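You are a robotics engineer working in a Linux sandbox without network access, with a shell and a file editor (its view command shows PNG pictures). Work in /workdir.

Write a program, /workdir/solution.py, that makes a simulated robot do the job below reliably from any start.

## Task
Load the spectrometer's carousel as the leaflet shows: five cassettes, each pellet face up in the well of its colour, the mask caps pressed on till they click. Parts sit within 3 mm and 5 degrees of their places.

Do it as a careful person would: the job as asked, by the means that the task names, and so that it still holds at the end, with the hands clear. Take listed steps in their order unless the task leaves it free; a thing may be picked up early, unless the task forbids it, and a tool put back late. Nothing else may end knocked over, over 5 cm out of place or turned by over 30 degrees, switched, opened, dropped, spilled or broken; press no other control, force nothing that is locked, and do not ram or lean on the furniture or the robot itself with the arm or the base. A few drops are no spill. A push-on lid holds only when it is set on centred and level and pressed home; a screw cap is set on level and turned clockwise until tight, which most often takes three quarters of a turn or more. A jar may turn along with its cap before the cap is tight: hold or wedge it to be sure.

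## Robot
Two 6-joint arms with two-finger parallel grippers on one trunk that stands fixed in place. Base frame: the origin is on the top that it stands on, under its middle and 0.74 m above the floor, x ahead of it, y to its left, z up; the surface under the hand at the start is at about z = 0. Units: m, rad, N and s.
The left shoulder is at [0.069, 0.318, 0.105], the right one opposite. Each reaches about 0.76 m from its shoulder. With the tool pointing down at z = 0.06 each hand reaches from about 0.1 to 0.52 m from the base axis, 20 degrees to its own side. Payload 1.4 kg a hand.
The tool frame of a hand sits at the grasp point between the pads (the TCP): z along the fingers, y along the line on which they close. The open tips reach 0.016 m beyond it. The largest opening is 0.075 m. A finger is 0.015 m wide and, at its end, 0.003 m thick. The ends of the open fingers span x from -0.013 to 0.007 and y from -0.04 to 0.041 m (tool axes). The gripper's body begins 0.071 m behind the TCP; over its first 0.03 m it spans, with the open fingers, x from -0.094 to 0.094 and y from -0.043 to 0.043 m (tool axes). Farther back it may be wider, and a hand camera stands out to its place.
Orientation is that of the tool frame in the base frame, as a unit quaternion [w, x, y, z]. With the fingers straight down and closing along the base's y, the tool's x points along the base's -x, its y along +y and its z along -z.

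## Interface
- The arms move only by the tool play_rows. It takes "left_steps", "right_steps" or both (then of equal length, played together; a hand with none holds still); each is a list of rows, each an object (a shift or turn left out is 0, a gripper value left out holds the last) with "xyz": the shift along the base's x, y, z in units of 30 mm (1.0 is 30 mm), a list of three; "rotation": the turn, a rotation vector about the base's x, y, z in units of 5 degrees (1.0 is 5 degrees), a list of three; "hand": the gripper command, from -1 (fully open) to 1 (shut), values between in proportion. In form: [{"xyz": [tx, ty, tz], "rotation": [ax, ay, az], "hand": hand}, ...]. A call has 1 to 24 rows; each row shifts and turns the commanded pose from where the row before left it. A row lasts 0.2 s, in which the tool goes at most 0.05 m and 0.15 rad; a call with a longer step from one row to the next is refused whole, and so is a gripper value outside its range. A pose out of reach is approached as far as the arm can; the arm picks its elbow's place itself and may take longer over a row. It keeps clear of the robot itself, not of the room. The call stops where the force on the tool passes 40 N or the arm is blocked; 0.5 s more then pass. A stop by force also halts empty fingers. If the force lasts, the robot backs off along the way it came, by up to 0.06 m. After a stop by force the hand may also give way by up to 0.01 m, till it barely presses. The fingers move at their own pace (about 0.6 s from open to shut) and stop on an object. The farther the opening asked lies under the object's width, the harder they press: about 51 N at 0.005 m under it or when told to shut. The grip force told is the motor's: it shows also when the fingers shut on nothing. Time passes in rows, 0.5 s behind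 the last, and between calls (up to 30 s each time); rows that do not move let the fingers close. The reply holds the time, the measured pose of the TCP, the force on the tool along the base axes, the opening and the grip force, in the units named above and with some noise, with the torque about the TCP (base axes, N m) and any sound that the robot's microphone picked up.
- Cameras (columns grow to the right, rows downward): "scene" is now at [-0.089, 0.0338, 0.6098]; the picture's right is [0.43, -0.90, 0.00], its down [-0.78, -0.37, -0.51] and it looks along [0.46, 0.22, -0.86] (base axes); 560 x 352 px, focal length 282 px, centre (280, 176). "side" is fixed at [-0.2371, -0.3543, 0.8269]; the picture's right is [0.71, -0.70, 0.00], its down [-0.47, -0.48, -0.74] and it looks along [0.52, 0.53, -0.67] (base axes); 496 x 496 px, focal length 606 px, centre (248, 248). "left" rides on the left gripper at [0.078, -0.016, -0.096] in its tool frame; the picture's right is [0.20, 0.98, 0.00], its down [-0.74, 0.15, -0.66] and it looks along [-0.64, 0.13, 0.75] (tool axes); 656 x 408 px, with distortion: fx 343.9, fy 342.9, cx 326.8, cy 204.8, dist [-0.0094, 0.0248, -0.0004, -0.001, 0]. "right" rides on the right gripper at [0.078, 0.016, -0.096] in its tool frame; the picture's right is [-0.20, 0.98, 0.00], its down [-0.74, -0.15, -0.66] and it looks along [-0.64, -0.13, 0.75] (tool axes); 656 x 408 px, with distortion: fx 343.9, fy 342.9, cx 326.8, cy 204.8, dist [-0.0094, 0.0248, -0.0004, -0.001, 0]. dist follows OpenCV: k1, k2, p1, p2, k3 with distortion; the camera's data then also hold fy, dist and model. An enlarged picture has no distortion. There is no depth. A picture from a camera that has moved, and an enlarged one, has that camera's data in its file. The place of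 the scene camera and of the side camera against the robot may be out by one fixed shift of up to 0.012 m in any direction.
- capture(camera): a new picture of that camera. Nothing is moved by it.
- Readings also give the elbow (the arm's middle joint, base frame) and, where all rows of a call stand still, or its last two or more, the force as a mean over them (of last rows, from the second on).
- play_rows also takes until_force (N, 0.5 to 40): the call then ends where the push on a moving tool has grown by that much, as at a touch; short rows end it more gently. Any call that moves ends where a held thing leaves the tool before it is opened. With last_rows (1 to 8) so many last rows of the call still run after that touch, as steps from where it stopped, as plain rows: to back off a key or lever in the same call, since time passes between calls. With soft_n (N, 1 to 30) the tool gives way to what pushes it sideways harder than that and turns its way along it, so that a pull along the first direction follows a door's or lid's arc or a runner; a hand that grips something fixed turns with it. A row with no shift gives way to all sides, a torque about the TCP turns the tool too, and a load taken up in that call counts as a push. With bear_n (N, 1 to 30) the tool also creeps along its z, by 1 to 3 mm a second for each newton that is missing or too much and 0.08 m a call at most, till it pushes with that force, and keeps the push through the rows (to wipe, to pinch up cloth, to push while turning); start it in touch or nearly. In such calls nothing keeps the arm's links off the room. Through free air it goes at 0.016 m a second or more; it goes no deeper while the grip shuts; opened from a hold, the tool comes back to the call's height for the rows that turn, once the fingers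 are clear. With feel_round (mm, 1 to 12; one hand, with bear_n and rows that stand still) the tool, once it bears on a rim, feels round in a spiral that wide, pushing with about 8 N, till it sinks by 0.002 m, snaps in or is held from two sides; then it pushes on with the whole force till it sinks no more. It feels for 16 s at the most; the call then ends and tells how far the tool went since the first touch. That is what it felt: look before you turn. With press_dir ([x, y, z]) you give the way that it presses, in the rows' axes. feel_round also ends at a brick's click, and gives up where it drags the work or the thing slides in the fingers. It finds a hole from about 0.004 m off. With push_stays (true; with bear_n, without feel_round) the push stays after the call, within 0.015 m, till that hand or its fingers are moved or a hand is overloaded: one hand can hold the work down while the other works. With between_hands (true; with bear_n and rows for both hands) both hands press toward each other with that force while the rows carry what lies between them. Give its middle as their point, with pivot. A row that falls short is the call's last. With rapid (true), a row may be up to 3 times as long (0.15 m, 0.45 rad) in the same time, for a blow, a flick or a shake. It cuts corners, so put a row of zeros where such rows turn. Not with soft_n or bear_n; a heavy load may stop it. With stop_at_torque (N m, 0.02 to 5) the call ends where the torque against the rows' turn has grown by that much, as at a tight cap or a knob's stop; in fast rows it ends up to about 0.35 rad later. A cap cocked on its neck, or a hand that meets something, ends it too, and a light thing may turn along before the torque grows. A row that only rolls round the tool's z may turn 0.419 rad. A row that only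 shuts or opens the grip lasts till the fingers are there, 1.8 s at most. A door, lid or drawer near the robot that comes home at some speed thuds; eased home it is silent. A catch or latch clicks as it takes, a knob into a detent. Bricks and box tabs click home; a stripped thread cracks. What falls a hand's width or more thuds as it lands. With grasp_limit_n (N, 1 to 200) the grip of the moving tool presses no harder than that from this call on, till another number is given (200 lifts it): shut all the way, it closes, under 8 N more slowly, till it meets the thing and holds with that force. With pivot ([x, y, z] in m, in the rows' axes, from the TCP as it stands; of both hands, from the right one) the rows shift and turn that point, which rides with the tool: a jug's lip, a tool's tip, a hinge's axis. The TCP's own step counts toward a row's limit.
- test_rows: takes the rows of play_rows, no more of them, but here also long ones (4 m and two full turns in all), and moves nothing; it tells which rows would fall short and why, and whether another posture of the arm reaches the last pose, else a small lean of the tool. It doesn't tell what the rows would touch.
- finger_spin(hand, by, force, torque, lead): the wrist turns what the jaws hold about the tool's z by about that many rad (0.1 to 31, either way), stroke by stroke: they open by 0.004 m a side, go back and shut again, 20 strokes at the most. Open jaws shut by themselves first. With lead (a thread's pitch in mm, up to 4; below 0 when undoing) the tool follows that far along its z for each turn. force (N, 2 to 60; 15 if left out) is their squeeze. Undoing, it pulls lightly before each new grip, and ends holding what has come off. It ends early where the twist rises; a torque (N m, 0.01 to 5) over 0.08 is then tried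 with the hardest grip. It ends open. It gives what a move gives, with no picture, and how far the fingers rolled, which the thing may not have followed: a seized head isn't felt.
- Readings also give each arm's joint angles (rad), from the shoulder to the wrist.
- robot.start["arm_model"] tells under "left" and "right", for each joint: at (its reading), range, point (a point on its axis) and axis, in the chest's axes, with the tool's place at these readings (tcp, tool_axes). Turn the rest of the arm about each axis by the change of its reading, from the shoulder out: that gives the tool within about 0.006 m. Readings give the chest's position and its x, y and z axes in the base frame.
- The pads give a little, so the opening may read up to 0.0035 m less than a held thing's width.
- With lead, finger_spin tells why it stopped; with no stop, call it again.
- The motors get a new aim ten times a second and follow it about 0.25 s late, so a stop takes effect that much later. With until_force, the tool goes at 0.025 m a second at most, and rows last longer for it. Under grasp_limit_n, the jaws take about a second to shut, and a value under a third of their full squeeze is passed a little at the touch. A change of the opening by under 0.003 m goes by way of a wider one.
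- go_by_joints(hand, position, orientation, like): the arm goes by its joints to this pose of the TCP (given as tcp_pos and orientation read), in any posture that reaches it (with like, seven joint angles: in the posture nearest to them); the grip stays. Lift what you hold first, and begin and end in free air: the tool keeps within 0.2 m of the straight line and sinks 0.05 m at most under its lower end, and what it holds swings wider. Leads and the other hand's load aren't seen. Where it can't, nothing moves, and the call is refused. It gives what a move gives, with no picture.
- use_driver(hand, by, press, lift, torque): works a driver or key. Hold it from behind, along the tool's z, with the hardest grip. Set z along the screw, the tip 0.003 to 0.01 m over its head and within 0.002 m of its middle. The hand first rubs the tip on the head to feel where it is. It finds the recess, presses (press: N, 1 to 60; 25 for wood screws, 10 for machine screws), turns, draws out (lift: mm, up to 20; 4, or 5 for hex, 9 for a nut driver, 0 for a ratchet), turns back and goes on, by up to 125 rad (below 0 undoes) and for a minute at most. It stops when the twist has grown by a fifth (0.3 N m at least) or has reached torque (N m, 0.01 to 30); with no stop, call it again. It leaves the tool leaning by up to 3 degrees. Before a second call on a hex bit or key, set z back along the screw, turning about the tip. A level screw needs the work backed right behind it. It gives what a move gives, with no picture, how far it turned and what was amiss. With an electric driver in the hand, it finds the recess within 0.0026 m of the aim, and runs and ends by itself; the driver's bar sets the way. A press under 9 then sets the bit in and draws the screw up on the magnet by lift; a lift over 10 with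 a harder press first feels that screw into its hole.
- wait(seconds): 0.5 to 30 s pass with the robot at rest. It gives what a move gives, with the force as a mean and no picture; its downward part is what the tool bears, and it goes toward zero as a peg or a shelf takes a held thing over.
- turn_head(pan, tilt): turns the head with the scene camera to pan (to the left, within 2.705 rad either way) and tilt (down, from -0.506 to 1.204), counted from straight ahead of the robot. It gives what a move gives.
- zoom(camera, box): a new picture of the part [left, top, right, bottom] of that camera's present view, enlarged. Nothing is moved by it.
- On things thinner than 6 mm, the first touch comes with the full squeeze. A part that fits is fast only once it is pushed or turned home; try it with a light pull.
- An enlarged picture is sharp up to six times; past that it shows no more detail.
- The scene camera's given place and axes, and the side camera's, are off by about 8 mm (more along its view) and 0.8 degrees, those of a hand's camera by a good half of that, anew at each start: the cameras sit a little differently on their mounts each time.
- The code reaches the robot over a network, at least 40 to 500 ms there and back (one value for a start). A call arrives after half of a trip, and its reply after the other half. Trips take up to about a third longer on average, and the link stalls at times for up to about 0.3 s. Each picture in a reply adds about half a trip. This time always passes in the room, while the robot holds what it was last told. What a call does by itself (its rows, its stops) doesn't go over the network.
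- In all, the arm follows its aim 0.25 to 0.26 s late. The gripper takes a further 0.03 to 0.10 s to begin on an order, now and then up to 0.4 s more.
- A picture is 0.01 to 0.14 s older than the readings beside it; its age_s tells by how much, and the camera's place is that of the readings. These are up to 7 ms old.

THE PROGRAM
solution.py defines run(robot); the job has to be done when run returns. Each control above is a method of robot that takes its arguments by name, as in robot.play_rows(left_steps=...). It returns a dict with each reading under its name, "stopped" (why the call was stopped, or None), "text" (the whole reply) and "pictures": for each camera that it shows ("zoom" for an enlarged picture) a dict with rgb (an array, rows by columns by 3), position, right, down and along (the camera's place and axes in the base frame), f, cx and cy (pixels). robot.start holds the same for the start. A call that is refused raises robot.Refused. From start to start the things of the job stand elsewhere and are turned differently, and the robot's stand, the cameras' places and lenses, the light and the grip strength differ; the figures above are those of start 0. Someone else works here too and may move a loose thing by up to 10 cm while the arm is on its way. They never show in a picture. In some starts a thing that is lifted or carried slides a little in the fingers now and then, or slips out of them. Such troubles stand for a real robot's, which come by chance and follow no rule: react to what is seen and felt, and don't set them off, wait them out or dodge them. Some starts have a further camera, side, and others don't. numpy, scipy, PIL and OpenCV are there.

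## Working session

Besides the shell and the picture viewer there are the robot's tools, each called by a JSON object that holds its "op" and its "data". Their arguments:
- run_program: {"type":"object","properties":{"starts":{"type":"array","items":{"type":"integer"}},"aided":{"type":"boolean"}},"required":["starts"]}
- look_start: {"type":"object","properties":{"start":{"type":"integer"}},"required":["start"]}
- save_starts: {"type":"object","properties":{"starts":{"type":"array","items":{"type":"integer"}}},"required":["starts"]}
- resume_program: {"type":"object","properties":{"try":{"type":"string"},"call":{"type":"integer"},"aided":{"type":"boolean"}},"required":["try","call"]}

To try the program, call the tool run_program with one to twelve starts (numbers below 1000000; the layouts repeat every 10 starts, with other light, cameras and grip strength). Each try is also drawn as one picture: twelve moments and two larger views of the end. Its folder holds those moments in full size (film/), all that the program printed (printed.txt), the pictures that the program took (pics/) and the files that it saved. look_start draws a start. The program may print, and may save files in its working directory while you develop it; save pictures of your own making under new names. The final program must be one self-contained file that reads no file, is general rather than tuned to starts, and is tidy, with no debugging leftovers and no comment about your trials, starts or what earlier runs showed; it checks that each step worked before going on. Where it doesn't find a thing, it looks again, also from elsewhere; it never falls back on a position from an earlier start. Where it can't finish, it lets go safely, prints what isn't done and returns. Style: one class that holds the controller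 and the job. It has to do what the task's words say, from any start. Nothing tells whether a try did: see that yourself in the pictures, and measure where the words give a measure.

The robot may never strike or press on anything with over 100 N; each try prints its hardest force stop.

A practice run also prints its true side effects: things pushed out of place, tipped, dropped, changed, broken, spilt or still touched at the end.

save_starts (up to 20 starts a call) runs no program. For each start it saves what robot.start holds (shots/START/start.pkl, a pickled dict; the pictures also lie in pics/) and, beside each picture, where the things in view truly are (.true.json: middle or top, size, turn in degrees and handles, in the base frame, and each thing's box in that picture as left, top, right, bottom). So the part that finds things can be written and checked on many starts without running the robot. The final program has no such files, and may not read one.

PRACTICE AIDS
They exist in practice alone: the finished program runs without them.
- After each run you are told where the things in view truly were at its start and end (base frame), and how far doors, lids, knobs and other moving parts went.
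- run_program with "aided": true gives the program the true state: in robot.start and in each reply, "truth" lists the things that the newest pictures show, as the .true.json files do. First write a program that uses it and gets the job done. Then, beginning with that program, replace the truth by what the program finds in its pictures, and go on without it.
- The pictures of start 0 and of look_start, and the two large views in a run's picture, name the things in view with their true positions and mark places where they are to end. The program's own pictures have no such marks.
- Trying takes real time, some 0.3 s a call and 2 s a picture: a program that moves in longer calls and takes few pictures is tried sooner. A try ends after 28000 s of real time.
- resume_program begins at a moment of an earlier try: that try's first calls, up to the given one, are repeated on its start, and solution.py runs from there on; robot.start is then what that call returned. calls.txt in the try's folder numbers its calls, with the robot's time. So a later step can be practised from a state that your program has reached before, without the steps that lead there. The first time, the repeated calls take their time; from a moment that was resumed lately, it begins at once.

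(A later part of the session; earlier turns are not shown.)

{"op": "run_program", "data": {"starts": [80,81,82,83,84,85,86,87,88,89], "aided": true}}

```text
start 80: the program ran to its end; ended at 1008 s after 635 calls; force stops 0; side effects: none; picture: runs/040_start80/film.png
truly, at the start (base frame, m): cassette body middle [0.195, 0.449, 0.016], turned 84.0 degrees; pellet support middle [0.309, 0.548, 0.02], turned -110.0 degrees; red ore pellet middle [0.114, 0.092, 0.006], turned -127.0 degrees; cassette body middle [0.311, 0.653, 0.016], turned -99.0 degrees; pellet support middle [0.454, 0.652, 0.02], turned -24.0 degrees; white ore pellet middle [0.342, -0.016, 0.006], turned -166.0 degrees; cassette body middle [0.219, 0.687, 0.016], turned -163.0 degrees; pellet support middle [0.114, 0.51, 0.02], turned 167.0 degrees; orange ore pellet middle [0.449, 0.301, 0.006], turned -168.0 degrees; cassette body middle [0.304, 0.471, 0.016], turned -119.0 degrees; pellet support middle [0.433, 0.72, 0.02], turned 152.0 degrees; black ore pellet middle [0.242, 0.046, 0.006], turned 112.0 degrees; cassette body middle [0.399, 0.473, 0.016], turned 77.0 degrees; pellet support middle [0.281, 0.769, 0.02], turned 156.0 degrees; green ore pellet middle [0.314, 0.178, 0.006], turned 65.0 degrees; mask cap middle [0.145, 0.175, 0.015], turned 150.0 degrees
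truly, at the end (base frame, m): cassette body middle [0.372, 0.259, 0.038], turned 6.0 degrees; pellet support middle [0.371, 0.341, 0.046], turned -154.0 degrees; red ore pellet middle [0.244, 0.3, 0.068], turned -39.0 degrees; cassette body middle [0.245, 0.3, 0.038], turned -137.0 degrees; pellet support middle [0.294, 0.367, 0.046], turned -21.0 degrees; white ore pellet middle [0.293, 0.233, 0.068], turned -135.0 degrees; cassette body middle [0.293, 0.367, 0.038], turned 143.0 degrees; orange ore pellet middle [0.372, 0.258, 0.068], turned -179.0 degrees; cassette body middle [0.371, 0.341, 0.038], turned -158.0 degrees; pellet support middle [0.245, 0.3, 0.046], turned 142.0 degrees; black ore pellet middle [0.371, 0.341, 0.068], turned 170.0 degrees; cassette body middle [0.293, 0.234, 0.038], turned 31.0 degrees; green ore pellet middle [0.294, 0.367, 0.068], turned 168.0 degrees; mask cap middle [0.372, 0.259, 0.062], turned 165.0 degrees; mask cap middle [0.245, 0.3, 0.062], turned -37.0 degrees; mask cap middle [0.371, 0.341, 0.062], turned 108.0 degrees
[635 v76] END stacks [4, 4, 4, 4, 4] real 1359 sim 1008

start 81: the program ran to its end; ended at 1436 s after 876 calls; force stops 0; side effects: none; picture: runs/040_start81/film.png
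truly, at the start (base frame, m): cassette body middle [0.451, 0.387, 0.016], turned -122.0 degrees; pellet support middle [0.513, 0.569, 0.02], turned 114.0 degrees; red ore pellet middle [0.134, -0.252, 0.006], turned -136.0 degrees; cassette body middle [0.82, 0.413, 0.016], turned 171.0 degrees; pellet support middle [0.612, 0.2, 0.02], turned 144.0 degrees; white ore pellet middle [0.106, -0.053, 0.006], turned 104.0 degrees; cassette body middle [0.652, 0.47, 0.016], turned -3.0 degrees; pellet support middle [0.788, 0.568, 0.02], turned -37.0 degrees; orange ore pellet middle [0.237, 0.076, 0.006], turned 21.0 degrees; cassette body middle [0.608, 0.398, 0.016], turned 137.0 degrees; pellet support middle [0.591, 0.275, 0.02], turned -29.0 degrees; black ore pellet middle [0.318, 0.093, 0.006], turned 32.0 degrees; cassette body middle [0.504, 0.316, 0.016], turned 171.0 degrees; pellet support middle [0.709, 0.351, 0.02], turned 109.0 degrees; green ore pellet middle [0.337, -0.19, 0.006], turned 119.0 degrees; mask cap middle [0.301, 0.243, 0.015], turned -34.0 degrees
truly, at the end (base frame, m): cassette body middle [0.951, 0.669, 0.026], turned -157.0 degrees; pellet support middle [0.513, 0.569, 0.02], turned 114.0 degrees; red ore pellet middle [0.134, -0.252, 0.006], turned -136.0 degrees; cassette body middle [0.372, 0.17, 0.038], turned -180.0 degrees; pellet support middle [0.612, 0.2, 0.02], turned 144.0 degrees; white ore pellet middle [0.106, -0.053, 0.006], turned 104.0 degrees; cassette body middle [0.467, 0.264, 0.038], turned -33.0 degrees; pellet support middle [0.795, 0.566, 0.02], turned -41.0 degrees; orange ore pellet middle [0.237, 0.076, 0.006], turned 21.0 degrees; cassette body middle [0.446, 0.133, 0.038], turned 103.0 degrees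; pellet support middle [0.591, 0.275, 0.02], turned -29.0 degrees; black ore pellet middle [0.318, 0.093, 0.006], turned 32.0 degrees; cassette body middle [0.504, 0.191, 0.038], turned 106.0 degrees; pellet support middle [0.709, 0.351, 0.02], turned 109.0 degrees; green ore pellet middle [0.337, -0.19, 0.006], turned 119.0 degrees; mask cap middle [0.301, 0.243, 0.015], turned -34.0 degrees
[83 v18]    !! stopped in row 9 (left hand): the held thing left the tool; the commanded pose is now the measured one | []
[401 v64]    !! stopped in row 9 (left hand): the held thing left the tool; the commanded pose is now the measured one | []
Not done: the green well lacks its support, pellet, cap.
Not done: the black well lacks its support, pellet, cap.
Not done: the orange well lacks its support, pellet, cap.
Not done: the white well lacks its support, pellet, cap.
Not done: the red well lacks its body, support, pellet, cap.
[876 v180] END stacks [1, 1, 1, 0, 1] real 1851 sim 1436

start 82: the program ran to its end; ended at 1573 s after 953 calls; force stops 0; side effects: none; picture: runs/040_start82/film.png
truly, at the start (base frame, m): cassette body middle [0.491, 0.39, 0.016], turned 141.0 degrees; pellet support middle [0.673, 0.416, 0.02], turned -112.0 degrees; red ore pellet middle [0.04, 0.082, 0.006], turned -123.0 degrees; cassette body middle [0.586, 0.338, 0.016], turned 1.0 degrees; pellet support middle [0.822, 0.387, 0.02], turned -79.0 degrees; white ore pellet middle [0.206, 0.106, 0.006], turned 102.0 degrees; cassette body middle [0.629, 0.494, 0.016], turned -2.0 degrees; pellet support middle [0.733, 0.472, 0.02], turned -177.0 degrees; orange ore pellet middle [0.316, -0.218, 0.006], turned 108.0 degrees; cassette body middle [0.691, 0.564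, 0.016], turned -112.0 degrees; pellet support middle [0.713, 0.303, 0.02], turned -52.0 degrees; black ore pellet middle [0.298, -0.096, 0.006], turned 139.0 degrees; cassette body middle [0.327, 0.395, 0.016], turned -43.0 degrees; pellet support middle [0.58, 0.156, 0.02], turned -56.0 degrees; green ore pellet middle [0.347, 0.118, 0.006], turned -7.0 degrees; mask cap middle [0.29, 0.261, 0.015], turned 153.0 degrees
truly, at the end (base frame, m): cassette body middle [0.446, 0.133, 0.038], turned 107.0 degrees; pellet support middle [0.446, 0.133, 0.046], turned -146.0 degrees; red ore pellet middle [0.385, 0.251, 0.068], turned 4.0 degrees; cassette body middle [0.467, 0.264, 0.038], turned -9.0 degrees; pellet support middle [0.385, 0.251, 0.046], turned 3.0 degrees; white ore pellet middle [0.373, 0.171, 0.068], turned 130.0 degrees; cassette body middle [0.373, 0.17, 0.038], turned -31.0 degrees; pellet support middle [0.373, 0.171, 0.046], turned 145.0 degrees; orange ore pellet middle [0.446, 0.134, 0.068], turned 146.0 degrees; cassette body middle [0.385, 0.251, 0.038], turned -154.0 degrees; pellet support middle [0.467, 0.263, 0.046], turned -58.0 degrees; black ore pellet middle [0.504, 0.19, 0.068], turned -169.0 degrees; cassette body middle [0.504, 0.191, 0.038], turned -76.0 degrees; pellet support middle [0.504, 0.19, 0.046], turned -38.0 degrees; green ore pellet middle [0.467, 0.263, 0.068], turned -52.0 degrees; mask cap middle [0.446, 0.133, 0.062], turned 150.0 degrees
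[244 v36]    !! stopped in row 9 (left hand): the held thing left the tool; the commanded pose is now the measured one | []
[953 v114] END stacks [4, 4, 4, 4, 4] real 1995 sim 1573

start 83: the program ran to its end; ended at 1297 s after 769 calls; force stops 0; side effects: none; picture: runs/040_start83/film.png
truly, at the start (base frame, m): cassette body middle [0.194, 0.365, 0.016], turned -26.0 degrees; pellet support middle [0.441, 0.525, 0.02], turned -146.0 degrees; red ore pellet middle [0.422, -0.185, 0.006], turned 162.0 degrees; cassette body middle [0.448, 0.783, 0.016], turned -156.0 degrees; pellet support middle [0.161, 0.725, 0.02], turned 68.0 degrees; white ore pellet middle [0.218, -0.112, 0.006], turned 110.0 degrees; cassette body middle [0.135, 0.606, 0.016], turned 175.0 degrees; pellet support middle [0.223, 0.591, 0.02], turned 104.0 degrees; orange ore pellet middle [0.259, 0.141, 0.006], turned 3.0 degrees; cassette body middle [0.417, 0.676, 0.016], turned -33.0 degrees; pellet support middle [0.455, 0.345, 0.02], turned -125.0 degrees; black ore pellet middle [0.282, 0.038, 0.006], turned 122.0 degrees; cassette body middle [0.304, 0.731, 0.016], turned 36.0 degrees; pellet support middle [0.265, 0.518, 0.02], turned 138.0 degrees; green ore pellet middle [0.416, -0.116, 0.006], turned -11.0 degrees; mask cap middle [0.133, -0.086, 0.015], turned -51.0 degrees
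truly, at the end (base frame, m): cassette body middle [0.371, 0.259, 0.038], turned -12.0 degrees; pellet support middle [0.293, 0.366, 0.046], turned -171.0 degrees; red ore pellet middle [0.245, 0.3, 0.068], turned -93.0 degrees; cassette body middle [0.245, 0.3, 0.038], turned -178.0 degrees; pellet support middle [0.245, 0.3, 0.046], turned 9.0 degrees; white ore pellet middle [0.294, 0.235, 0.068], turned 153.0 degrees; cassette body middle [0.371, 0.341, 0.038], turned 95.0 degrees; pellet support middle [0.371, 0.26, 0.046], turned 34.0 degrees; orange ore pellet middle [0.371, 0.26, 0.068], turned 26.0 degrees; cassette body middle [0.293, 0.367, 0.038], turned -64.0 degrees; pellet support middle [0.294, 0.234, 0.046], turned -149.0 degrees; black ore pellet middle [0.371, 0.34, 0.068], turned -179.0 degrees; cassette body middle [0.294, 0.234, 0.038], turned -43.0 degrees; pellet support middle [0.371, 0.341, 0.046], turned 97.0 degrees; green ore pellet middle [0.293, 0.367, 0.068], turned 65.0 degrees; mask cap middle [0.371, 0.341, 0.062], turned 29.0 degrees
[769 v98] END stacks [4, 4, 4, 4, 4] real 1658 sim 1297

start 84: the program ran to its end; ended at 1389 s after 776 calls; force stops 0; side effects: none; picture: runs/040_start84/film.png
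truly, at the start (base frame, m): cassette body middle [0.487, 0.138, 0.016], turned 78.0 degrees; pellet support middle [0.51, 0.416, 0.02], turned 150.0 degrees; red ore pellet middle [0.069, -0.05, 0.006], turned 84.0 degrees; cassette body middle [0.41, 0.365, 0.016], turned -16.0 degrees; pellet support middle [0.673, 0.582, 0.02], turned 164.0 degrees; white ore pellet middle [0.199, 0.202, 0.006], turned -130.0 degrees; cassette body middle [0.212, 0.292, 0.016], turned 48.0 degrees; pellet support middle [0.674, 0.412, 0.02], turned -19.0 degrees; orange ore pellet middle [0.369, -0.151, 0.006], turned -176.0 degrees; cassette body middle [0.743, 0.47, 0.016], turned 125.0 degrees; pellet support middle [0.424, 0.515, 0.02], turned 150.0 degrees; black ore pellet middle [-0.117, -0.034, 0.006], turned 142.0 degrees; cassette body middle [0.406, 0.008, 0.016], turned 118.0 degrees; pellet support middle [0.515, 0.247, 0.02], turned -28.0 degrees; green ore pellet middle [0.065, 0.113, 0.006], turned 155.0 degrees; mask cap middle [0.179, -0.216, 0.015], turned -4.0 degrees
truly, at the end (base frame, m): cassette body middle [0.301, 0.17, 0.038], turned 79.0 degrees; pellet support middle [0.396, 0.264, 0.046], turned 159.0 degrees; red ore pellet middle [0.314, 0.25, 0.068], turned -97.0 degrees; cassette body middle [0.375, 0.133, 0.038], turned -62.0 degrees; pellet support middle [0.314, 0.251, 0.046], turned 127.0 degrees; white ore pellet middle [0.301, 0.169, 0.068], turned -153.0 degrees; cassette body middle [0.433, 0.191, 0.038], turned 3.0 degrees; pellet support middle [0.301, 0.169, 0.046], turned -70.0 degrees; orange ore pellet middle [0.375, 0.133, 0.068], turned -149.0 degrees; cassette body middle [0.314, 0.251, 0.038], turned 96.0 degrees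; pellet support middle [0.433, 0.191, 0.046], turned 102.0 degrees; black ore pellet middle [0.433, 0.19, 0.068], turned -165.0 degrees; cassette body middle [0.396, 0.264, 0.038], turned 173.0 degrees; pellet support middle [0.375, 0.134, 0.046], turned -49.0 degrees; green ore pellet middle [0.396, 0.264, 0.068], turned -120.0 degrees; mask cap middle [0.314, 0.251, 0.062], turned 72.0 degrees
[776 v89] END stacks [4, 4, 4, 4, 4] real 1714 sim 1388

start 85: the program ran to its end; ended at 1475 s after 849 calls; force stops 0; side effects: none; picture: runs/040_start85/film.png
truly, at the start (base frame, m): cassette body middle [0.28, -0.021, 0.016], turned -41.0 degrees; pellet support middle [0.261, 0.077, 0.02], turned -42.0 degrees; red ore pellet middle [0.503, -0.113, 0.006], turned -25.0 degrees; cassette body middle [0.04, -0.109, 0.016], turned 48.0 degrees; pellet support middle [0.156, 0.025, 0.02], turned -171.0 degrees; white ore pellet middle [0.53, -0.179, 0.006], turned 70.0 degrees; cassette body middle [0.182, -0.217, 0.016], turned -176.0 degrees; pellet support middle [0.101, -0.068, 0.02], turned -6.0 degrees; orange ore pellet middle [0.754, -0.403, 0.006], turned 28.0 degrees; cassette body middle [-0.042, 0.202, 0.016], turned -137.0 degrees; pellet support middle [0.19, 0.096, 0.02], turned -86.0 degrees; black ore pellet middle [0.566, -0.515, 0.006], turned 117.0 degrees; cassette body middle [0.401, 0.018, 0.016], turned -13.0 degrees; pellet support middle [0.277, 0.194, 0.02], turned -131.0 degrees; green ore pellet middle [0.602, -0.23, 0.006], turned 12.0 degrees; mask cap middle [0.634, -0.311, 0.015], turned 24.0 degrees
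truly, at the end (base frame, m): cassette body middle [0.396, -0.193, 0.038], turned -125.0 degrees; pellet support middle [0.301, -0.099, 0.046], turned -65.0 degrees; red ore pellet middle [0.314, -0.18, 0.068], turned -23.0 degrees; cassette body middle [0.433, -0.12, 0.038], turned 0.0 degrees; pellet support middle [0.375, -0.062, 0.046], turned 153.0 degrees; white ore pellet middle [0.395, -0.193, 0.068], turned 72.0 degrees; cassette body middle [0.375, -0.062, 0.038], turned -139.0 degrees; pellet support middle [0.433, -0.12, 0.046], turned -58.0 degrees; orange ore pellet middle [0.433, -0.12, 0.068], turned 60.0 degrees; cassette body middle [0.314, -0.181, 0.038], turned -93.0 degrees; pellet support middle [0.395, -0.193, 0.046], turned -141.0 degrees; black ore pellet middle [0.375, -0.061, 0.068], turned 177.0 degrees; cassette body middle [0.301, -0.099, 0.038], turned -27.0 degrees; pellet support middle [0.314, -0.18, 0.046], turned -174.0 degrees; green ore pellet middle [0.301, -0.098, 0.068], turned 43.0 degrees; mask cap middle [0.301, -0.099, 0.062], turned 74.0 degrees
[849 v99] END stacks [4, 4, 4, 4, 4] real 1804 sim 1475

start 86: the program ran to its end; ended at 1866 s after 961 calls; force stops 0; side effects: none; picture: runs/040_start86/film.png
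truly, at the start (base frame, m): cassette body middle [0.273, 0.176, 0.016], turned -175.0 degrees; pellet support middle [0.442, 0.566, 0.02], turned -66.0 degrees; red ore pellet middle [0.074, 0.163, 0.006], turned 74.0 degrees; cassette body middle [0.28, 0.402, 0.016], turned 62.0 degrees; pellet support middle [0.575, 0.374, 0.02], turned 90.0 degrees; white ore pellet middle [0.242, -0.14, 0.006], turned -152.0 degrees; cassette body middle [0.442, 0.401, 0.016], turned -156.0 degrees; pellet support middle [0.674, 0.576, 0.02], turned 82.0 degrees; orange ore pellet middle [0.434, 0.145, 0.006], turned -119.0 degrees; cassette body middle [0.634, 0.678, 0.016], turned -78.0 degrees; pellet support middle [0.675, 0.379, 0.02], turned -158.0 degrees; black ore pellet middle [0.117, 0.352, 0.006], turned 141.0 degrees; cassette body middle [0.499, 0.228, 0.016], turned -15.0 degrees; pellet support middle [0.629, 0.491, 0.02], turned 38.0 degrees; green ore pellet middle [0.166, 0.136, 0.006], turned -70.0 degrees; mask cap middle [-0.035, -0.105, 0.015], turned 86.0 degrees
truly, at the end (base frame, m): cassette body middle [0.396, 0.334, 0.038], turned 149.0 degrees; pellet support middle [0.434, 0.262, 0.046], turned -105.0 degrees; red ore pellet middle [0.315, 0.323, 0.068], turned 151.0 degrees; cassette body middle [0.434, 0.261, 0.038], turned 73.0 degrees; pellet support middle [0.396, 0.334, 0.046], turned 87.0 degrees; white ore pellet middle [0.302, 0.241, 0.068], turned -100.0 degrees; cassette body middle [0.375, 0.203, 0.038], turned 152.0 degrees; pellet support middle [0.315, 0.323, 0.046], turned 55.0 degrees; orange ore pellet middle [0.375, 0.204, 0.068], turned -92.0 degrees; cassette body middle [0.302, 0.241, 0.038], turned -143.0 degrees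; pellet support middle [0.375, 0.204, 0.046], turned 139.0 degrees; black ore pellet middle [0.434, 0.262, 0.068], turned 166.0 degrees; cassette body middle [0.315, 0.322, 0.038], turned 19.0 degrees; pellet support middle [0.302, 0.241, 0.046], turned 31.0 degrees; green ore pellet middle [0.396, 0.333, 0.068], turned -40.0 degrees; mask cap middle [0.302, 0.241, 0.062], turned 126.0 degrees
[961 v125] END stacks [4, 4, 4, 4, 4] real 2172 sim 1866

start 87: the program ran to its end; ended at 1220 s after 722 calls; force stops 0; side effects: none; picture: runs/040_start87/film.png
truly, at the start (base frame, m): cassette body middle [0.606, 0.481, 0.016], turned 118.0 degrees; pellet support middle [0.448, 0.366, 0.02], turned -158.0 degrees; red ore pellet middle [0.132, -0.046, 0.006], turned -164.0 degrees; cassette body middle [0.231, 0.319, 0.016], turned -90.0 degrees; pellet support middle [0.561, 0.395, 0.02], turned 1.0 degrees; white ore pellet middle [0.328, 0.016, 0.006], turned -135.0 degrees; cassette body middle [0.77, 0.451, 0.016], turned 2.0 degrees; pellet support middle [0.719, 0.526, 0.02], turned -74.0 degrees; orange ore pellet middle [0.016, 0.149, 0.006], turned 92.0 degrees; cassette body middle [0.343, 0.43, 0.016], turned 108.0 degrees; pellet support middle [0.572, 0.297, 0.02], turned -118.0 degrees; black ore pellet middle [0.222, -0.153, 0.006], turned -81.0 degrees; cassette body middle [0.662, 0.31, 0.016], turned -43.0 degrees; pellet support middle [0.513, 0.445, 0.02], turned 57.0 degrees; green ore pellet middle [-0.121, 0.007, 0.006], turned -11.0 degrees; mask cap middle [0.226, 0.115, 0.015], turned 123.0 degrees
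truly, at the end (base frame, m): cassette body middle [0.395, 0.264, 0.038], turned 104.0 degrees; pellet support middle [0.433, 0.191, 0.046], turned 176.0 degrees; red ore pellet middle [0.314, 0.25, 0.068], turned 8.0 degrees; cassette body middle [0.433, 0.191, 0.038], turned -144.0 degrees; pellet support middle [0.396, 0.265, 0.046], turned -13.0 degrees; white ore pellet middle [0.302, 0.169, 0.068], turned -107.0 degrees; cassette body middle [0.314, 0.251, 0.038], turned -26.0 degrees; pellet support middle [0.314, 0.25, 0.046], turned -103.0 degrees; orange ore pellet middle [0.375, 0.133, 0.068], turned 140.0 degrees; cassette body middle [0.375, 0.133, 0.038], turned 55.0 degrees; pellet support middle [0.302, 0.169, 0.046], turned -145.0 degrees; black ore pellet middle [0.433, 0.191, 0.068], turned -27.0 degrees; cassette body middle [0.302, 0.17, 0.038], turned -72.0 degrees; pellet support middle [0.375, 0.133, 0.046], turned 21.0 degrees; green ore pellet middle [0.396, 0.265, 0.068], turned 88.0 degrees; mask cap middle [0.395, 0.264, 0.062], turned 135.0 degrees
[722 v89] END stacks [4, 4, 4, 4, 4] real 1621 sim 1220

start 88: the program ran to its end; ended at 1264 s after 804 calls; force stops 0; side effects: none; picture: runs/040_start88/film.png
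truly, at the start (base frame, m): cassette body middle [0.641, 0.25, 0.016], turned -101.0 degrees; pellet support middle [0.63, 0.521, 0.02], turned -52.0 degrees; red ore pellet middle [0.309, -0.166, 0.006], turned 40.0 degrees; cassette body middle [0.316, 0.47, 0.016], turned 99.0 degrees; pellet support middle [0.414, 0.33, 0.02], turned -101.0 degrees; white ore pellet middle [0.554, 0.163, 0.006], turned 5.0 degrees; cassette body middle [0.44, 0.466, 0.016], turned -106.0 degrees; pellet support middle [0.631, 0.419, 0.02], turned 160.0 degrees; orange ore pellet middle [0.157, 0.138, 0.006], turned -121.0 degrees; cassette body middle [0.499, 0.392, 0.016], turned -58.0 degrees; pellet support middle [0.517, 0.226, 0.02], turned 103.0 degrees; black ore pellet middle [0.262, -0.22, 0.006], turned -10.0 degrees; cassette body middle [0.758, 0.478, 0.016], turned 167.0 degrees; pellet support middle [0.234, 0.33, 0.02], turned -135.0 degrees; green ore pellet middle [0.089, -0.054, 0.006], turned -47.0 degrees; mask cap middle [0.242, 0.085, 0.015], turned 85.0 degrees
truly, at the end (base frame, m): cassette body middle [0.302, 0.17, 0.038], turned -132.0 degrees; pellet support middle [0.315, 0.251, 0.046], turned -76.0 degrees; red ore pellet middle [0.315, 0.25, 0.068], turned 91.0 degrees; cassette body middle [0.433, 0.191, 0.038], turned 46.0 degrees; pellet support middle [0.375, 0.132, 0.046], turned -176.0 degrees; white ore pellet middle [0.303, 0.169, 0.068], turned 27.0 degrees; cassette body middle [0.375, 0.132, 0.038], turned -160.0 degrees; pellet support middle [0.302, 0.169, 0.046], turned 129.0 degrees; orange ore pellet middle [0.374, 0.132, 0.068], turned -106.0 degrees; cassette body middle [0.395, 0.264, 0.038], turned -77.0 degrees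; pellet support middle [0.395, 0.264, 0.046], turned 106.0 degrees; black ore pellet middle [0.434, 0.19, 0.068], turned 46.0 degrees; cassette body middle [0.315, 0.251, 0.038], turned 90.0 degrees; pellet support middle [0.433, 0.191, 0.046], turned 167.0 degrees; green ore pellet middle [0.396, 0.264, 0.068], turned 35.0 degrees; mask cap middle [0.375, 0.132, 0.062], turned 88.0 degrees
[242 v32]    !! stopped in row 9 (left hand): the held thing left the tool; the commanded pose is now the measured one | []
[804 v90] END stacks [4, 4, 4, 4, 4] real 1640 sim 1264

start 89: the program ran to its end; ended at 2374 s after 1321 calls; force stops 1, the hardest at 40 N; side effects: none; picture: runs/040_start89/film.png
truly, at the start (base frame, m): cassette body middle [0.239, -0.263, 0.016], turned 149.0 degrees; pellet support middle [0.219, 0.138, 0.02], turned 23.0 degrees; red ore pellet middle [0.678, -0.571, 0.006], turned -56.0 degrees; cassette body middle [0.207, -0.1, 0.016], turned -57.0 degrees; pellet support middle [0.37, -0.086, 0.02], turned -95.0 degrees; white ore pellet middle [0.401, -0.348, 0.006], turned -28.0 degrees; cassette body middle [0.416, 0.006, 0.016], turned -19.0 degrees; pellet support middle [0.297, -0.154, 0.02], turned 31.0 degrees; orange ore pellet middle [0.529, -0.29, 0.006], turned -101.0 degrees; cassette body middle [0.114, 0.115, 0.016], turned -51.0 degrees; pellet support middle [0.541, -0.131, 0.02], turned 22.0 degrees; black ore pellet middle [0.434, -0.505, 0.006], turned 132.0 degrees; cassette body middle [0.283, 0.084, 0.016], turned -135.0 degrees; pellet support middle [0.139, 0.023, 0.02], turned -152.0 degrees; green ore pellet middle [0.614, -0.217, 0.006], turned 161.0 degrees; mask cap middle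 [0.536, -0.552, 0.015], turned 150.0 degrees
truly, at the end (base frame, m): cassette body middle [0.446, -0.132, 0.038], turned -154.0 degrees; pellet support middle [0.372, -0.17, 0.046], turned -23.0 degrees; red ore pellet middle [0.384, -0.252, 0.068], turned -21.0 degrees; cassette body middle [0.504, -0.19, 0.038], turned -97.0 degrees; pellet support middle [0.468, -0.264, 0.046], turned -125.0 degrees; white ore pellet middle [0.468, -0.264, 0.068], turned -43.0 degrees; cassette body middle [0.385, -0.251, 0.038], turned -53.0 degrees; pellet support middle [0.503, -0.19, 0.046], turned 25.0 degrees; orange ore pellet middle [0.504, -0.19, 0.068], turned -46.0 degrees; cassette body middle [0.467, -0.264, 0.038], turned -139.0 degrees; pellet support middle [0.385, -0.252, 0.046], turned -8.0 degrees; black ore pellet middle [0.446, -0.132, 0.068], turned -175.0 degrees; cassette body middle [0.372, -0.169, 0.038], turned -162.0 degrees; pellet support middle [0.446, -0.131, 0.046], turned 153.0 degrees; green ore pellet middle [0.372, -0.17, 0.068], turned 138.0 degrees; mask cap middle [0.504, -0.19, 0.062], turned -168.0 degrees
[637 v80]    !! stopped in row 4 (right hand): the arm was blocked; the commanded pose is now the measured one | []
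[706 v87]    !! stopped in row 15 (right hand): the held thing left the tool; the commanded pose is now the measured one | []
[881 v116]    !! stopped in row 3 (right hand): the force on the tool passed its limit at 40 N (the readings are from after the stop); the commanded pose is now the measu
Not done: the red well lacks its cap.
[1321 v216] END stacks [4, 4, 3, 4, 4] real 2875 sim 2373
```

```bash
cd /workdir/dev; cat f.sh; cat rec.sh; head -150 ../runs/040_start81/trace.txt | cut -c1-220
```

```text
#!/bin/sh
# f.sh run_start first last [width]: trace lines of these calls
awk -v a=$2 -v b=$3 '{n=substr($1,2)+0; if(n>=a&&n<=b)print}' /workdir/runs/$1/trace.txt | grep -v -E "lookouts|look (left|right) seen [0-9]+ new \[\] lost \[\]" | cut -c1-${4:-150}
#!/bin/sh
# rec.sh run: mishaps of each start, runs of equal ones merged
cd /workdir/runs; for d in $1_*; do echo "== $d $(grep -c DRAG $d/trace.txt) drags $(grep -c '] ASIDE' $d/trace.txt) asides $(grep -c EXPLORE $d/trace.txt) explores $(tail -1 $d/trace.txt | cut -c1-70)"; grep -E 'RECOVER|!!|Error' $d/trace.txt | sed 's/RECOVER RuntimeError: //' | awk '{k=$0; sub(/^\[[^]]*\] */,"",k); k=substr(k,1,'${2:-130}'); if(k!=p){if(p!="")print "  " f, p, (n>1?"x" n:""); p=k; n=0; f=$1 $2} n++} END{if(p!="")print "  " f,p,(n>1?"x" n:"")}' | head -${3:-9}; done
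[16 v1]   look scene seen 5 new  lost [] missing ['cap', 'support', 'body', 'pellet', 'well']
[18 v2]   look scene seen 4 new  lost [] missing ['cap', 'support', 'body', 'pellet', 'well']
[20 v3]   look scene seen 0 new  lost [] missing ['cap', 'support', 'body', 'pellet', 'well']
[22 v4]   look scene seen 1 new  lost [] missing ['cap', 'support', 'body', 'pellet', 'well']
[24 v5]   look scene seen 16 new  lost [] missing ['cap', 'support', 'body', 'pellet']
[26 v6]   look scene seen 18 new  lost [] missing ['pellet']
[28 v7]   look scene seen 0 new  lost [] missing ['pellet']
[30 v8]   look scene seen 0 new  lost [] missing ['pellet']
[32 v9]   look scene seen 1 new  lost [] missing ['pellet']
[34 v10]   look scene seen 1 new  lost [] missing ['pellet']
[36 v11]   look scene seen 0 new  lost [] missing ['pellet']
[37 v11] CALIBRATE left
[42 v12]   look left seen 14 new [] lost [] missing ['pellet']
[47 v13]   look left seen 10 new [] lost [] missing ['pellet']
[52 v14]   look left seen 11 new [] lost [] missing ['pellet']
[57 v15]   look left seen 11 new [] lost [] missing ['pellet']
[57 v15]   base [ 4.8  5.3 -1.8] off [ 0.5 -0.4 -0.  -0.   1.1  0.3] mount [ 4.5 -2.   1.5]
[57 v15] EXPLORE ['pellet']
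[62 v16]   look left seen 11 new [] lost [] missing ['pellet']
[62 v16] EXPLORE ['pellet']
[67 v17]   look left seen 2 new ['red pellet[ 139.4 -246.6]'] lost [] missing []
[67 v17] PICK left body[456.8 392.4] cost 0.4 lean 0.30 open 66 q [12. 24. 98. 42. -1. -0.]
[67 v17]   lookouts [array([-0., -0., 47.]), array([  7.5, -34.2,  87. ]), array([ 36.8, -27.8,  47. ])] 0.2s
[68 v17]    ## play_rows ['left_mean force: [-0.25, 0.3, 0.23]', 'right_mean force: [-0.31, 0.16, -0.27]']
[73 v18]   look left seen 9 new [] lost [] missing []
[73 v18]   sight [0.1 0.3 0. ] q 0.92 truth[451. 387.  16.] tilt 0
[74 v18]   settle [ 0.   0.1 -1.6] -> [ 0.   0.1 -1.6] in 0
[79 v18]   settle [-0.1  0.2 -1.2] -> [ 0.1  0.2 -0.5] in 4
[81 v18]   held w 49.5 foot err [-0.4  0.  -1.2]
[81 v18] INSERT body black well[509.8 196.1]
[81 v18]   lookouts [array([-0.,  0., 36.]), array([ -8.5, -34. ,  76. ]), array([ 20.7, -41.2,  36. ])] 0.1s
[83 v18]    !! stopped in row 9 (left hand): the held thing left the tool; the commanded pose is now the measured one | []
[83 v18]    ## play_rows ['stopped in row 9 (left hand): the held thing left the tool; the commanded pose is now the measured one']
[85 v18] RECOVER RuntimeError: the left arm stopped: stopped in row 9 (left hand): the held thing left the tool; the commanded pose is now the measured one
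[86 v18] EXPLORE ['body']
[92 v19]   look left seen 10 new [] lost [] missing ['body']
[92 v19] EXPLORE ['body']
[97 v20]   look left seen 12 new [] lost [] missing ['body']
[97 v20] EXPLORE ['body']
[97 v20] CALIBRATE right
[107 v21]   look right seen 15 new [] lost [] missing ['body']
[112 v22]   look right seen 15 new [] lost [] missing ['body']
[117 v23]   look right seen 11 new [] lost [] missing ['body']
[122 v24]   look right seen 13 new [] lost [] missing ['body']
[122 v24]   base [2.3 5.2 0.5] off [ 0.2  0.   0.  -0.4  0.9 -0.4] mount [-5.1  2.3  2.6]
[127 v25]   look right seen 1 new [] lost [] missing ['body']
[127 v25] EXPLORE ['body']
[137 v26]   look scene seen 7 new  lost [] missing ['body']
[139 v27]   look scene seen 6 new  lost [] missing ['body']
[141 v28]   look scene seen 0 new  lost [] missing ['body']
[143 v29]   look scene seen 2 new  lost [] missing ['body']
[145 v30]   look scene seen 16 new  lost [] missing ['body']
[147 v31]   look scene seen 14 new  lost [] missing ['body']
[149 v32]   look scene seen 0 new  lost [] missing ['body']
[151 v33]   look scene seen 0 new  lost [] missing ['body']
[153 v34]   look scene seen 2 new  lost [] missing ['body']
[155 v35]   look scene seen 2 new  lost [] missing ['body']
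[157 v36]   look scene seen 0 new  lost [] missing ['body']
[158 v36] EXPLORE ['body']
[163 v37]   look right seen 0 new [] lost [] missing ['body']
[163 v37] EXPLORE ['body']
[172 v38]   look left seen 2 new [] lost [] missing ['body']
[172 v38] EXPLORE ['body']
[177 v39]   look left seen 9 new [] lost [] missing ['body']
[177 v39] EXPLORE ['body']
[186 v40]   look right seen 4 new [] lost [] missing ['body']
[186 v40] PICK left body[508.6 321.8] cost 1.1 lean 0.30 open 66 q [  0.  36.  79.  55. -15. -50.]
[186 v40]   lookouts [array([ 0.,  0., 47.]), array([-27.5,  21.6,  87. ]), array([-18.5, -23.6,  87. ])] 0.2s
[196 v41]   look left seen 7 new [] lost [] missing ['body']
[196 v41]   sight [-0.1 -0.1  0. ] q 0.94 truth[504. 315.  16.] tilt 0
[197 v41]   settle [-0.1  1.3 -1.5] -> [-0.1  1.3 -1.5] in 0
[200 v41]   settle [-0.3  0.3 -2.1] -> [-0.2 -0.6  0.4] in 2
[203 v41]   held w 51.1 foot err [0.4 0.  0.3]
[203 v41] INSERT body black well[508.7 196.6]
[203 v41]   lookouts [array([-0.,  0., 36.]), array([-20.6,  41.2,  76. ]), array([-37.6, -26.7,  76. ])] 0.3s
[208 v42]   look left seen 8 new [] lost [] missing ['body']
[208 v42]   hold dfoot [-0.2  0.3 -0.4] daxis [-0.1  0.   0. ] at [506.6 197.8  67.8] truth[502. 192.  68.] tilt 1
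[211 v42]   settle [-1.1  0.9 -5.1] -> [0.2 0.2 0. ] in 2
[212 v42]   entered [-0.4  0.3  0.9] (mouth 8)
[213 v42]   seated [-0.4  0.3  0.9] snap False F [1.7, 0.4, 1.2] truth[504. 191.  39.] tilt 0
[217 v43]   look left seen 10 new [] lost [] missing ['body']
[217 v43]   check off [-0.4  0.4] lean [ 0.  -0.1] q 0.98 truth[504. 191.  38.] tilt 0
[217 v43] PICK left body[612.5 403.4] cost 0.5 lean 0.50 open 66 q [ 9. 49. 59. 44. -1.  0.]
[217 v43]   lookouts [array([ 4.7,  0.8, 47.4]), array([-24.9,  -4.4,  87.4]), array([-30.9,  30.1,  47.4])] 0.1s
[222 v44]   look left seen 4 new [] lost [] missing ['body']
[222 v44]   sight [0.1 0.1 0. ] q 0.92 truth[608. 398.  16.] tilt 0
[225 v44]   settle [-1.1 -1.4 -4.8] -> [-0.1 -0.4  1.4] in 2
[228 v44]   settle [0.1 0.5 1.8] -> [-0.6  0.4 -0.7] in 2
[230 v44]   held w 50.6 foot err [-0.8  0.  -0.3]
[230 v44] INSERT body orange well[450.4 138.2]
[230 v44]   lookouts [array([-0.,  0., 36.]), array([-27.5,  12.1,  76. ]), array([ 13.4, -44.1,  36. ])] 0.2s
[235 v45]   look left seen 10 new [] lost [] missing ['body']
[235 v45]   hold dfoot [ 0.3  0.2 -0.3] daxis [-0.3  0.   0.1] at [445.4 137.9  68.1] truth[441. 132.  68.] tilt 1
[239 v45]   settle [-4.2 -0.5 -4.6] -> [ 0.2 -0.1  0.1] in 3
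[240 v45]   entered [-0.8 -0.   2.4] (mouth 8)
[241 v45]   seated [-0.8 -0.   2.4] snap False F [1.5, -1.0, 0.7] truth[445. 133.  40.] tilt 0
[245 v46]   look left seen 11 new [] lost [] missing ['body']
[245 v46]   check off [-0.5  0.5] lean [ 0.5 -0.2] q 0.88 truth[446. 133.  38.] tilt 0
[245 v46] PICK left body[657.  475.7] cost 4.9 lean 0.70 open 66 q [16. 54. 54. 31. -1.  0.] ASIDE
[245 v46]   lookouts [array([ 4.3,  1.3, 50.7]), array([-15. , -40.6,  50.7]), array([-34.1,  26.8,  50.7])] 0.1s
[250 v47]   look left seen 4 new [] lost [] missing ['body']
[250 v47]   sight [-0.   0.3  0. ] q 0.86 truth[652. 470.  16.] tilt 0
[251 v47]   settle [-0.8  0.1 -2.1] -> [-0.8  0.1 -2.1] in 0
[255 v47]   settle [ 0.7  2.2 -3.2] -> [-0.6  0.  -0.4] in 3
[257 v47]   held w 50.2 foot err [-0.3 -0.   0.2]
[257 v47] ASIDE
[257 v47]   spot [550. 420.   0.] axis [0. 0. 1.] fall 0.00 lean 0.70 0.7s
[262 v48]   look left seen 2 new [] lost [] missing ['body']
[268 v49]   look left seen 3 new [] lost [] missing ['body']
[268 v49] PICK left body[549.7 420.2] cost 0.4 lean 0.40 open 66 q [13. 40. 73. 44. -1.  0.]
[268 v49]   lookouts [array([-0., -0., 47.]), array([-29.2,  -6.8,  87. ]), array([-37.2,  27.3,  47. ])] 0.1s
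[273 v50]   look left seen 4 new [] lost [] missing ['body']
[273 v50]   sight [-0.2  0.3  0. ] q 0.94 truth[544. 415.  16.] tilt 0
[274 v50]   settle [ 0.6 -1.1 -2.3] -> [ 0.6 -1.1 -2.3] in 0
[276 v50]   settle [ 0.6  0.1 -1.8] -> [ 0.8 -0.9  0.5] in 1
[278 v50]   held w 51.2 foot err [0.8 0.  0.2]
[278 v50] INSERT body green well[471.5 269.6]
[278 v50]   lookouts [array([-0.,  0., 36.]), array([  2.9, -34.9,  76. ]), array([ 32.8, -32.4,  36. ])] 0.2s
[283 v51]   look left seen 4 new [] lost [] missing ['body']
[283 v51]   hold dfoot [0.1 0.2 0. ] daxis [-0.2  0.   0.1] at [469.5 268.9  73. ] truth[465. 263.  73.] tilt 0
[286 v51]   settle [-3.3 -0.1 -3.9] -> [-0.2  0.  -0. ] in 2
[287 v51]   entered [-0.4  0.1  3.2] (mouth 8)
[289 v51]   seated [-0.2  0.  -0.1] snap False F [-0.3, -0.5, 1.4] truth[466. 264.  38.] tilt 0
[293 v52]   look left seen 8 new [] lost [] missing ['body']
[293 v52]   check off [ 0.  -0.2] lean [ 0.  -0.1] q 0.97 truth[467. 264.  38.] tilt 0
[293 v52] DRAG left body[825.7 418.7] cost 30.3 lean 1.35 open 0 q [ 10.  77.  44. -19.  -5. -91.] F0 stroke [-39.2   8.1  -0. ] truth[820. 413.  16.] tilt 0
[293 v52]   lookouts [array([-12.4, -25.1,  87.7]), array([-27.1,  18.6,  87.7]), array([-42.4,  -7.2, 127.7])] 0.1s
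[300 v53]   look left seen 1 new [] lost [] missing ['body']
[300 v53]   sight [-0.  -0.1  0. ] q 0.85 truth[820. 413.  16.] tilt 0
[301 v53]   settle [-0.   0.9 -0.1] -> [-0.   0.9 -0.1] in 0
[303 v53]   dragged truth[799. 415.  16.] tilt 0
[303 v53] DRAG left body[798.3 424.3] cost 25.2 lean 1.25 open 0 q [ 13.  72.  49. -12.   2. -88.] F0 stroke [-39.5  -6.3  -0. ] truth[799. 415.  16.] tilt 0
[303 v53]   lookouts [array([ 3.1,  0.8, 74.1]), array([-14.2, -23.7, 114.1]), array([-25.5,  21. , 114.1])] 0.1s
[308 v54]   look left seen 1 new [] lost [] missing ['body']
[308 v54]   sight [ 5.7 -1.7  0. ] q 0.93 truth[799. 415.  16.] tilt 0
[313 v54]   settle [-0.1  1.1 -3.7] -> [ 0.1 -1.8 -0.8] in 4
[315 v54]   dragged truth[790. 414.  16.] tilt 0
[315 v54] DRAG left body[776.4 418.2] cost 19.6 lean 1.15 open 0 q [ 12.  70.  47.  -3.  -4. -91.] F3 stroke [-35.  -19.3  -0. ] truth[790. 414.  16.] tilt 0
[315 v54]   lookouts [array([-27.7,  17.7,  74.2]), array([-11.6, -25.5,  74.2]), array([-42.2,  -8.5, 114.2])] 0.1s
[320 v55]   look left seen 1 new [] lost [] missing ['body']
[320 v55]   sight [19.3  1.8  0. ] q 0.88 truth[790. 414.  16.] tilt 0
[320 v55] RECOVER RuntimeError: a body needs another stroke
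[320 v55] DRAG left body[795.6 420. ] cost 26.1 lean 1.30 open 0 q [ 14.  73.  49. -17.  10. -87.] F0 stroke [-39.5  -6.1  -0. ] truth[790. 414.  16.] tilt 0
[320 v55]   lookouts [array([-16.7, -21.6,  78.2]), array([-23.1,  24.1,  78.2]), array([-43. ,   1.6, 118.2])] 0.1s
[325 v56]   look left seen 1 new [] lost [] missing ['body']
[325 v56]   sight [-0.4  0.1  0. ] q 0.87 truth[790. 414.  16.] tilt 0
[326 v56]   settle [-0.2  0.8 -1.7] -> [-0.2  0.8 -1.7] in 0
[328 v56]   dragged truth[785. 413.  16.] tilt 0
[328 v56] DRAG left body[767.6 415.8] cost 20.7 lean 1.15 open 0 q [ 14.  71.  45.  -2.   9. -85.] F3 stroke [-39.5  -6.1  -0. ] truth[785. 413.  16.] tilt 0
[328 v56]   lookouts [array([-43.2,   0.6,  76.7]), array([-35.9, -44.9,  76.7]), array([-62.6, -22.3, 116.7])] 0.1s
```

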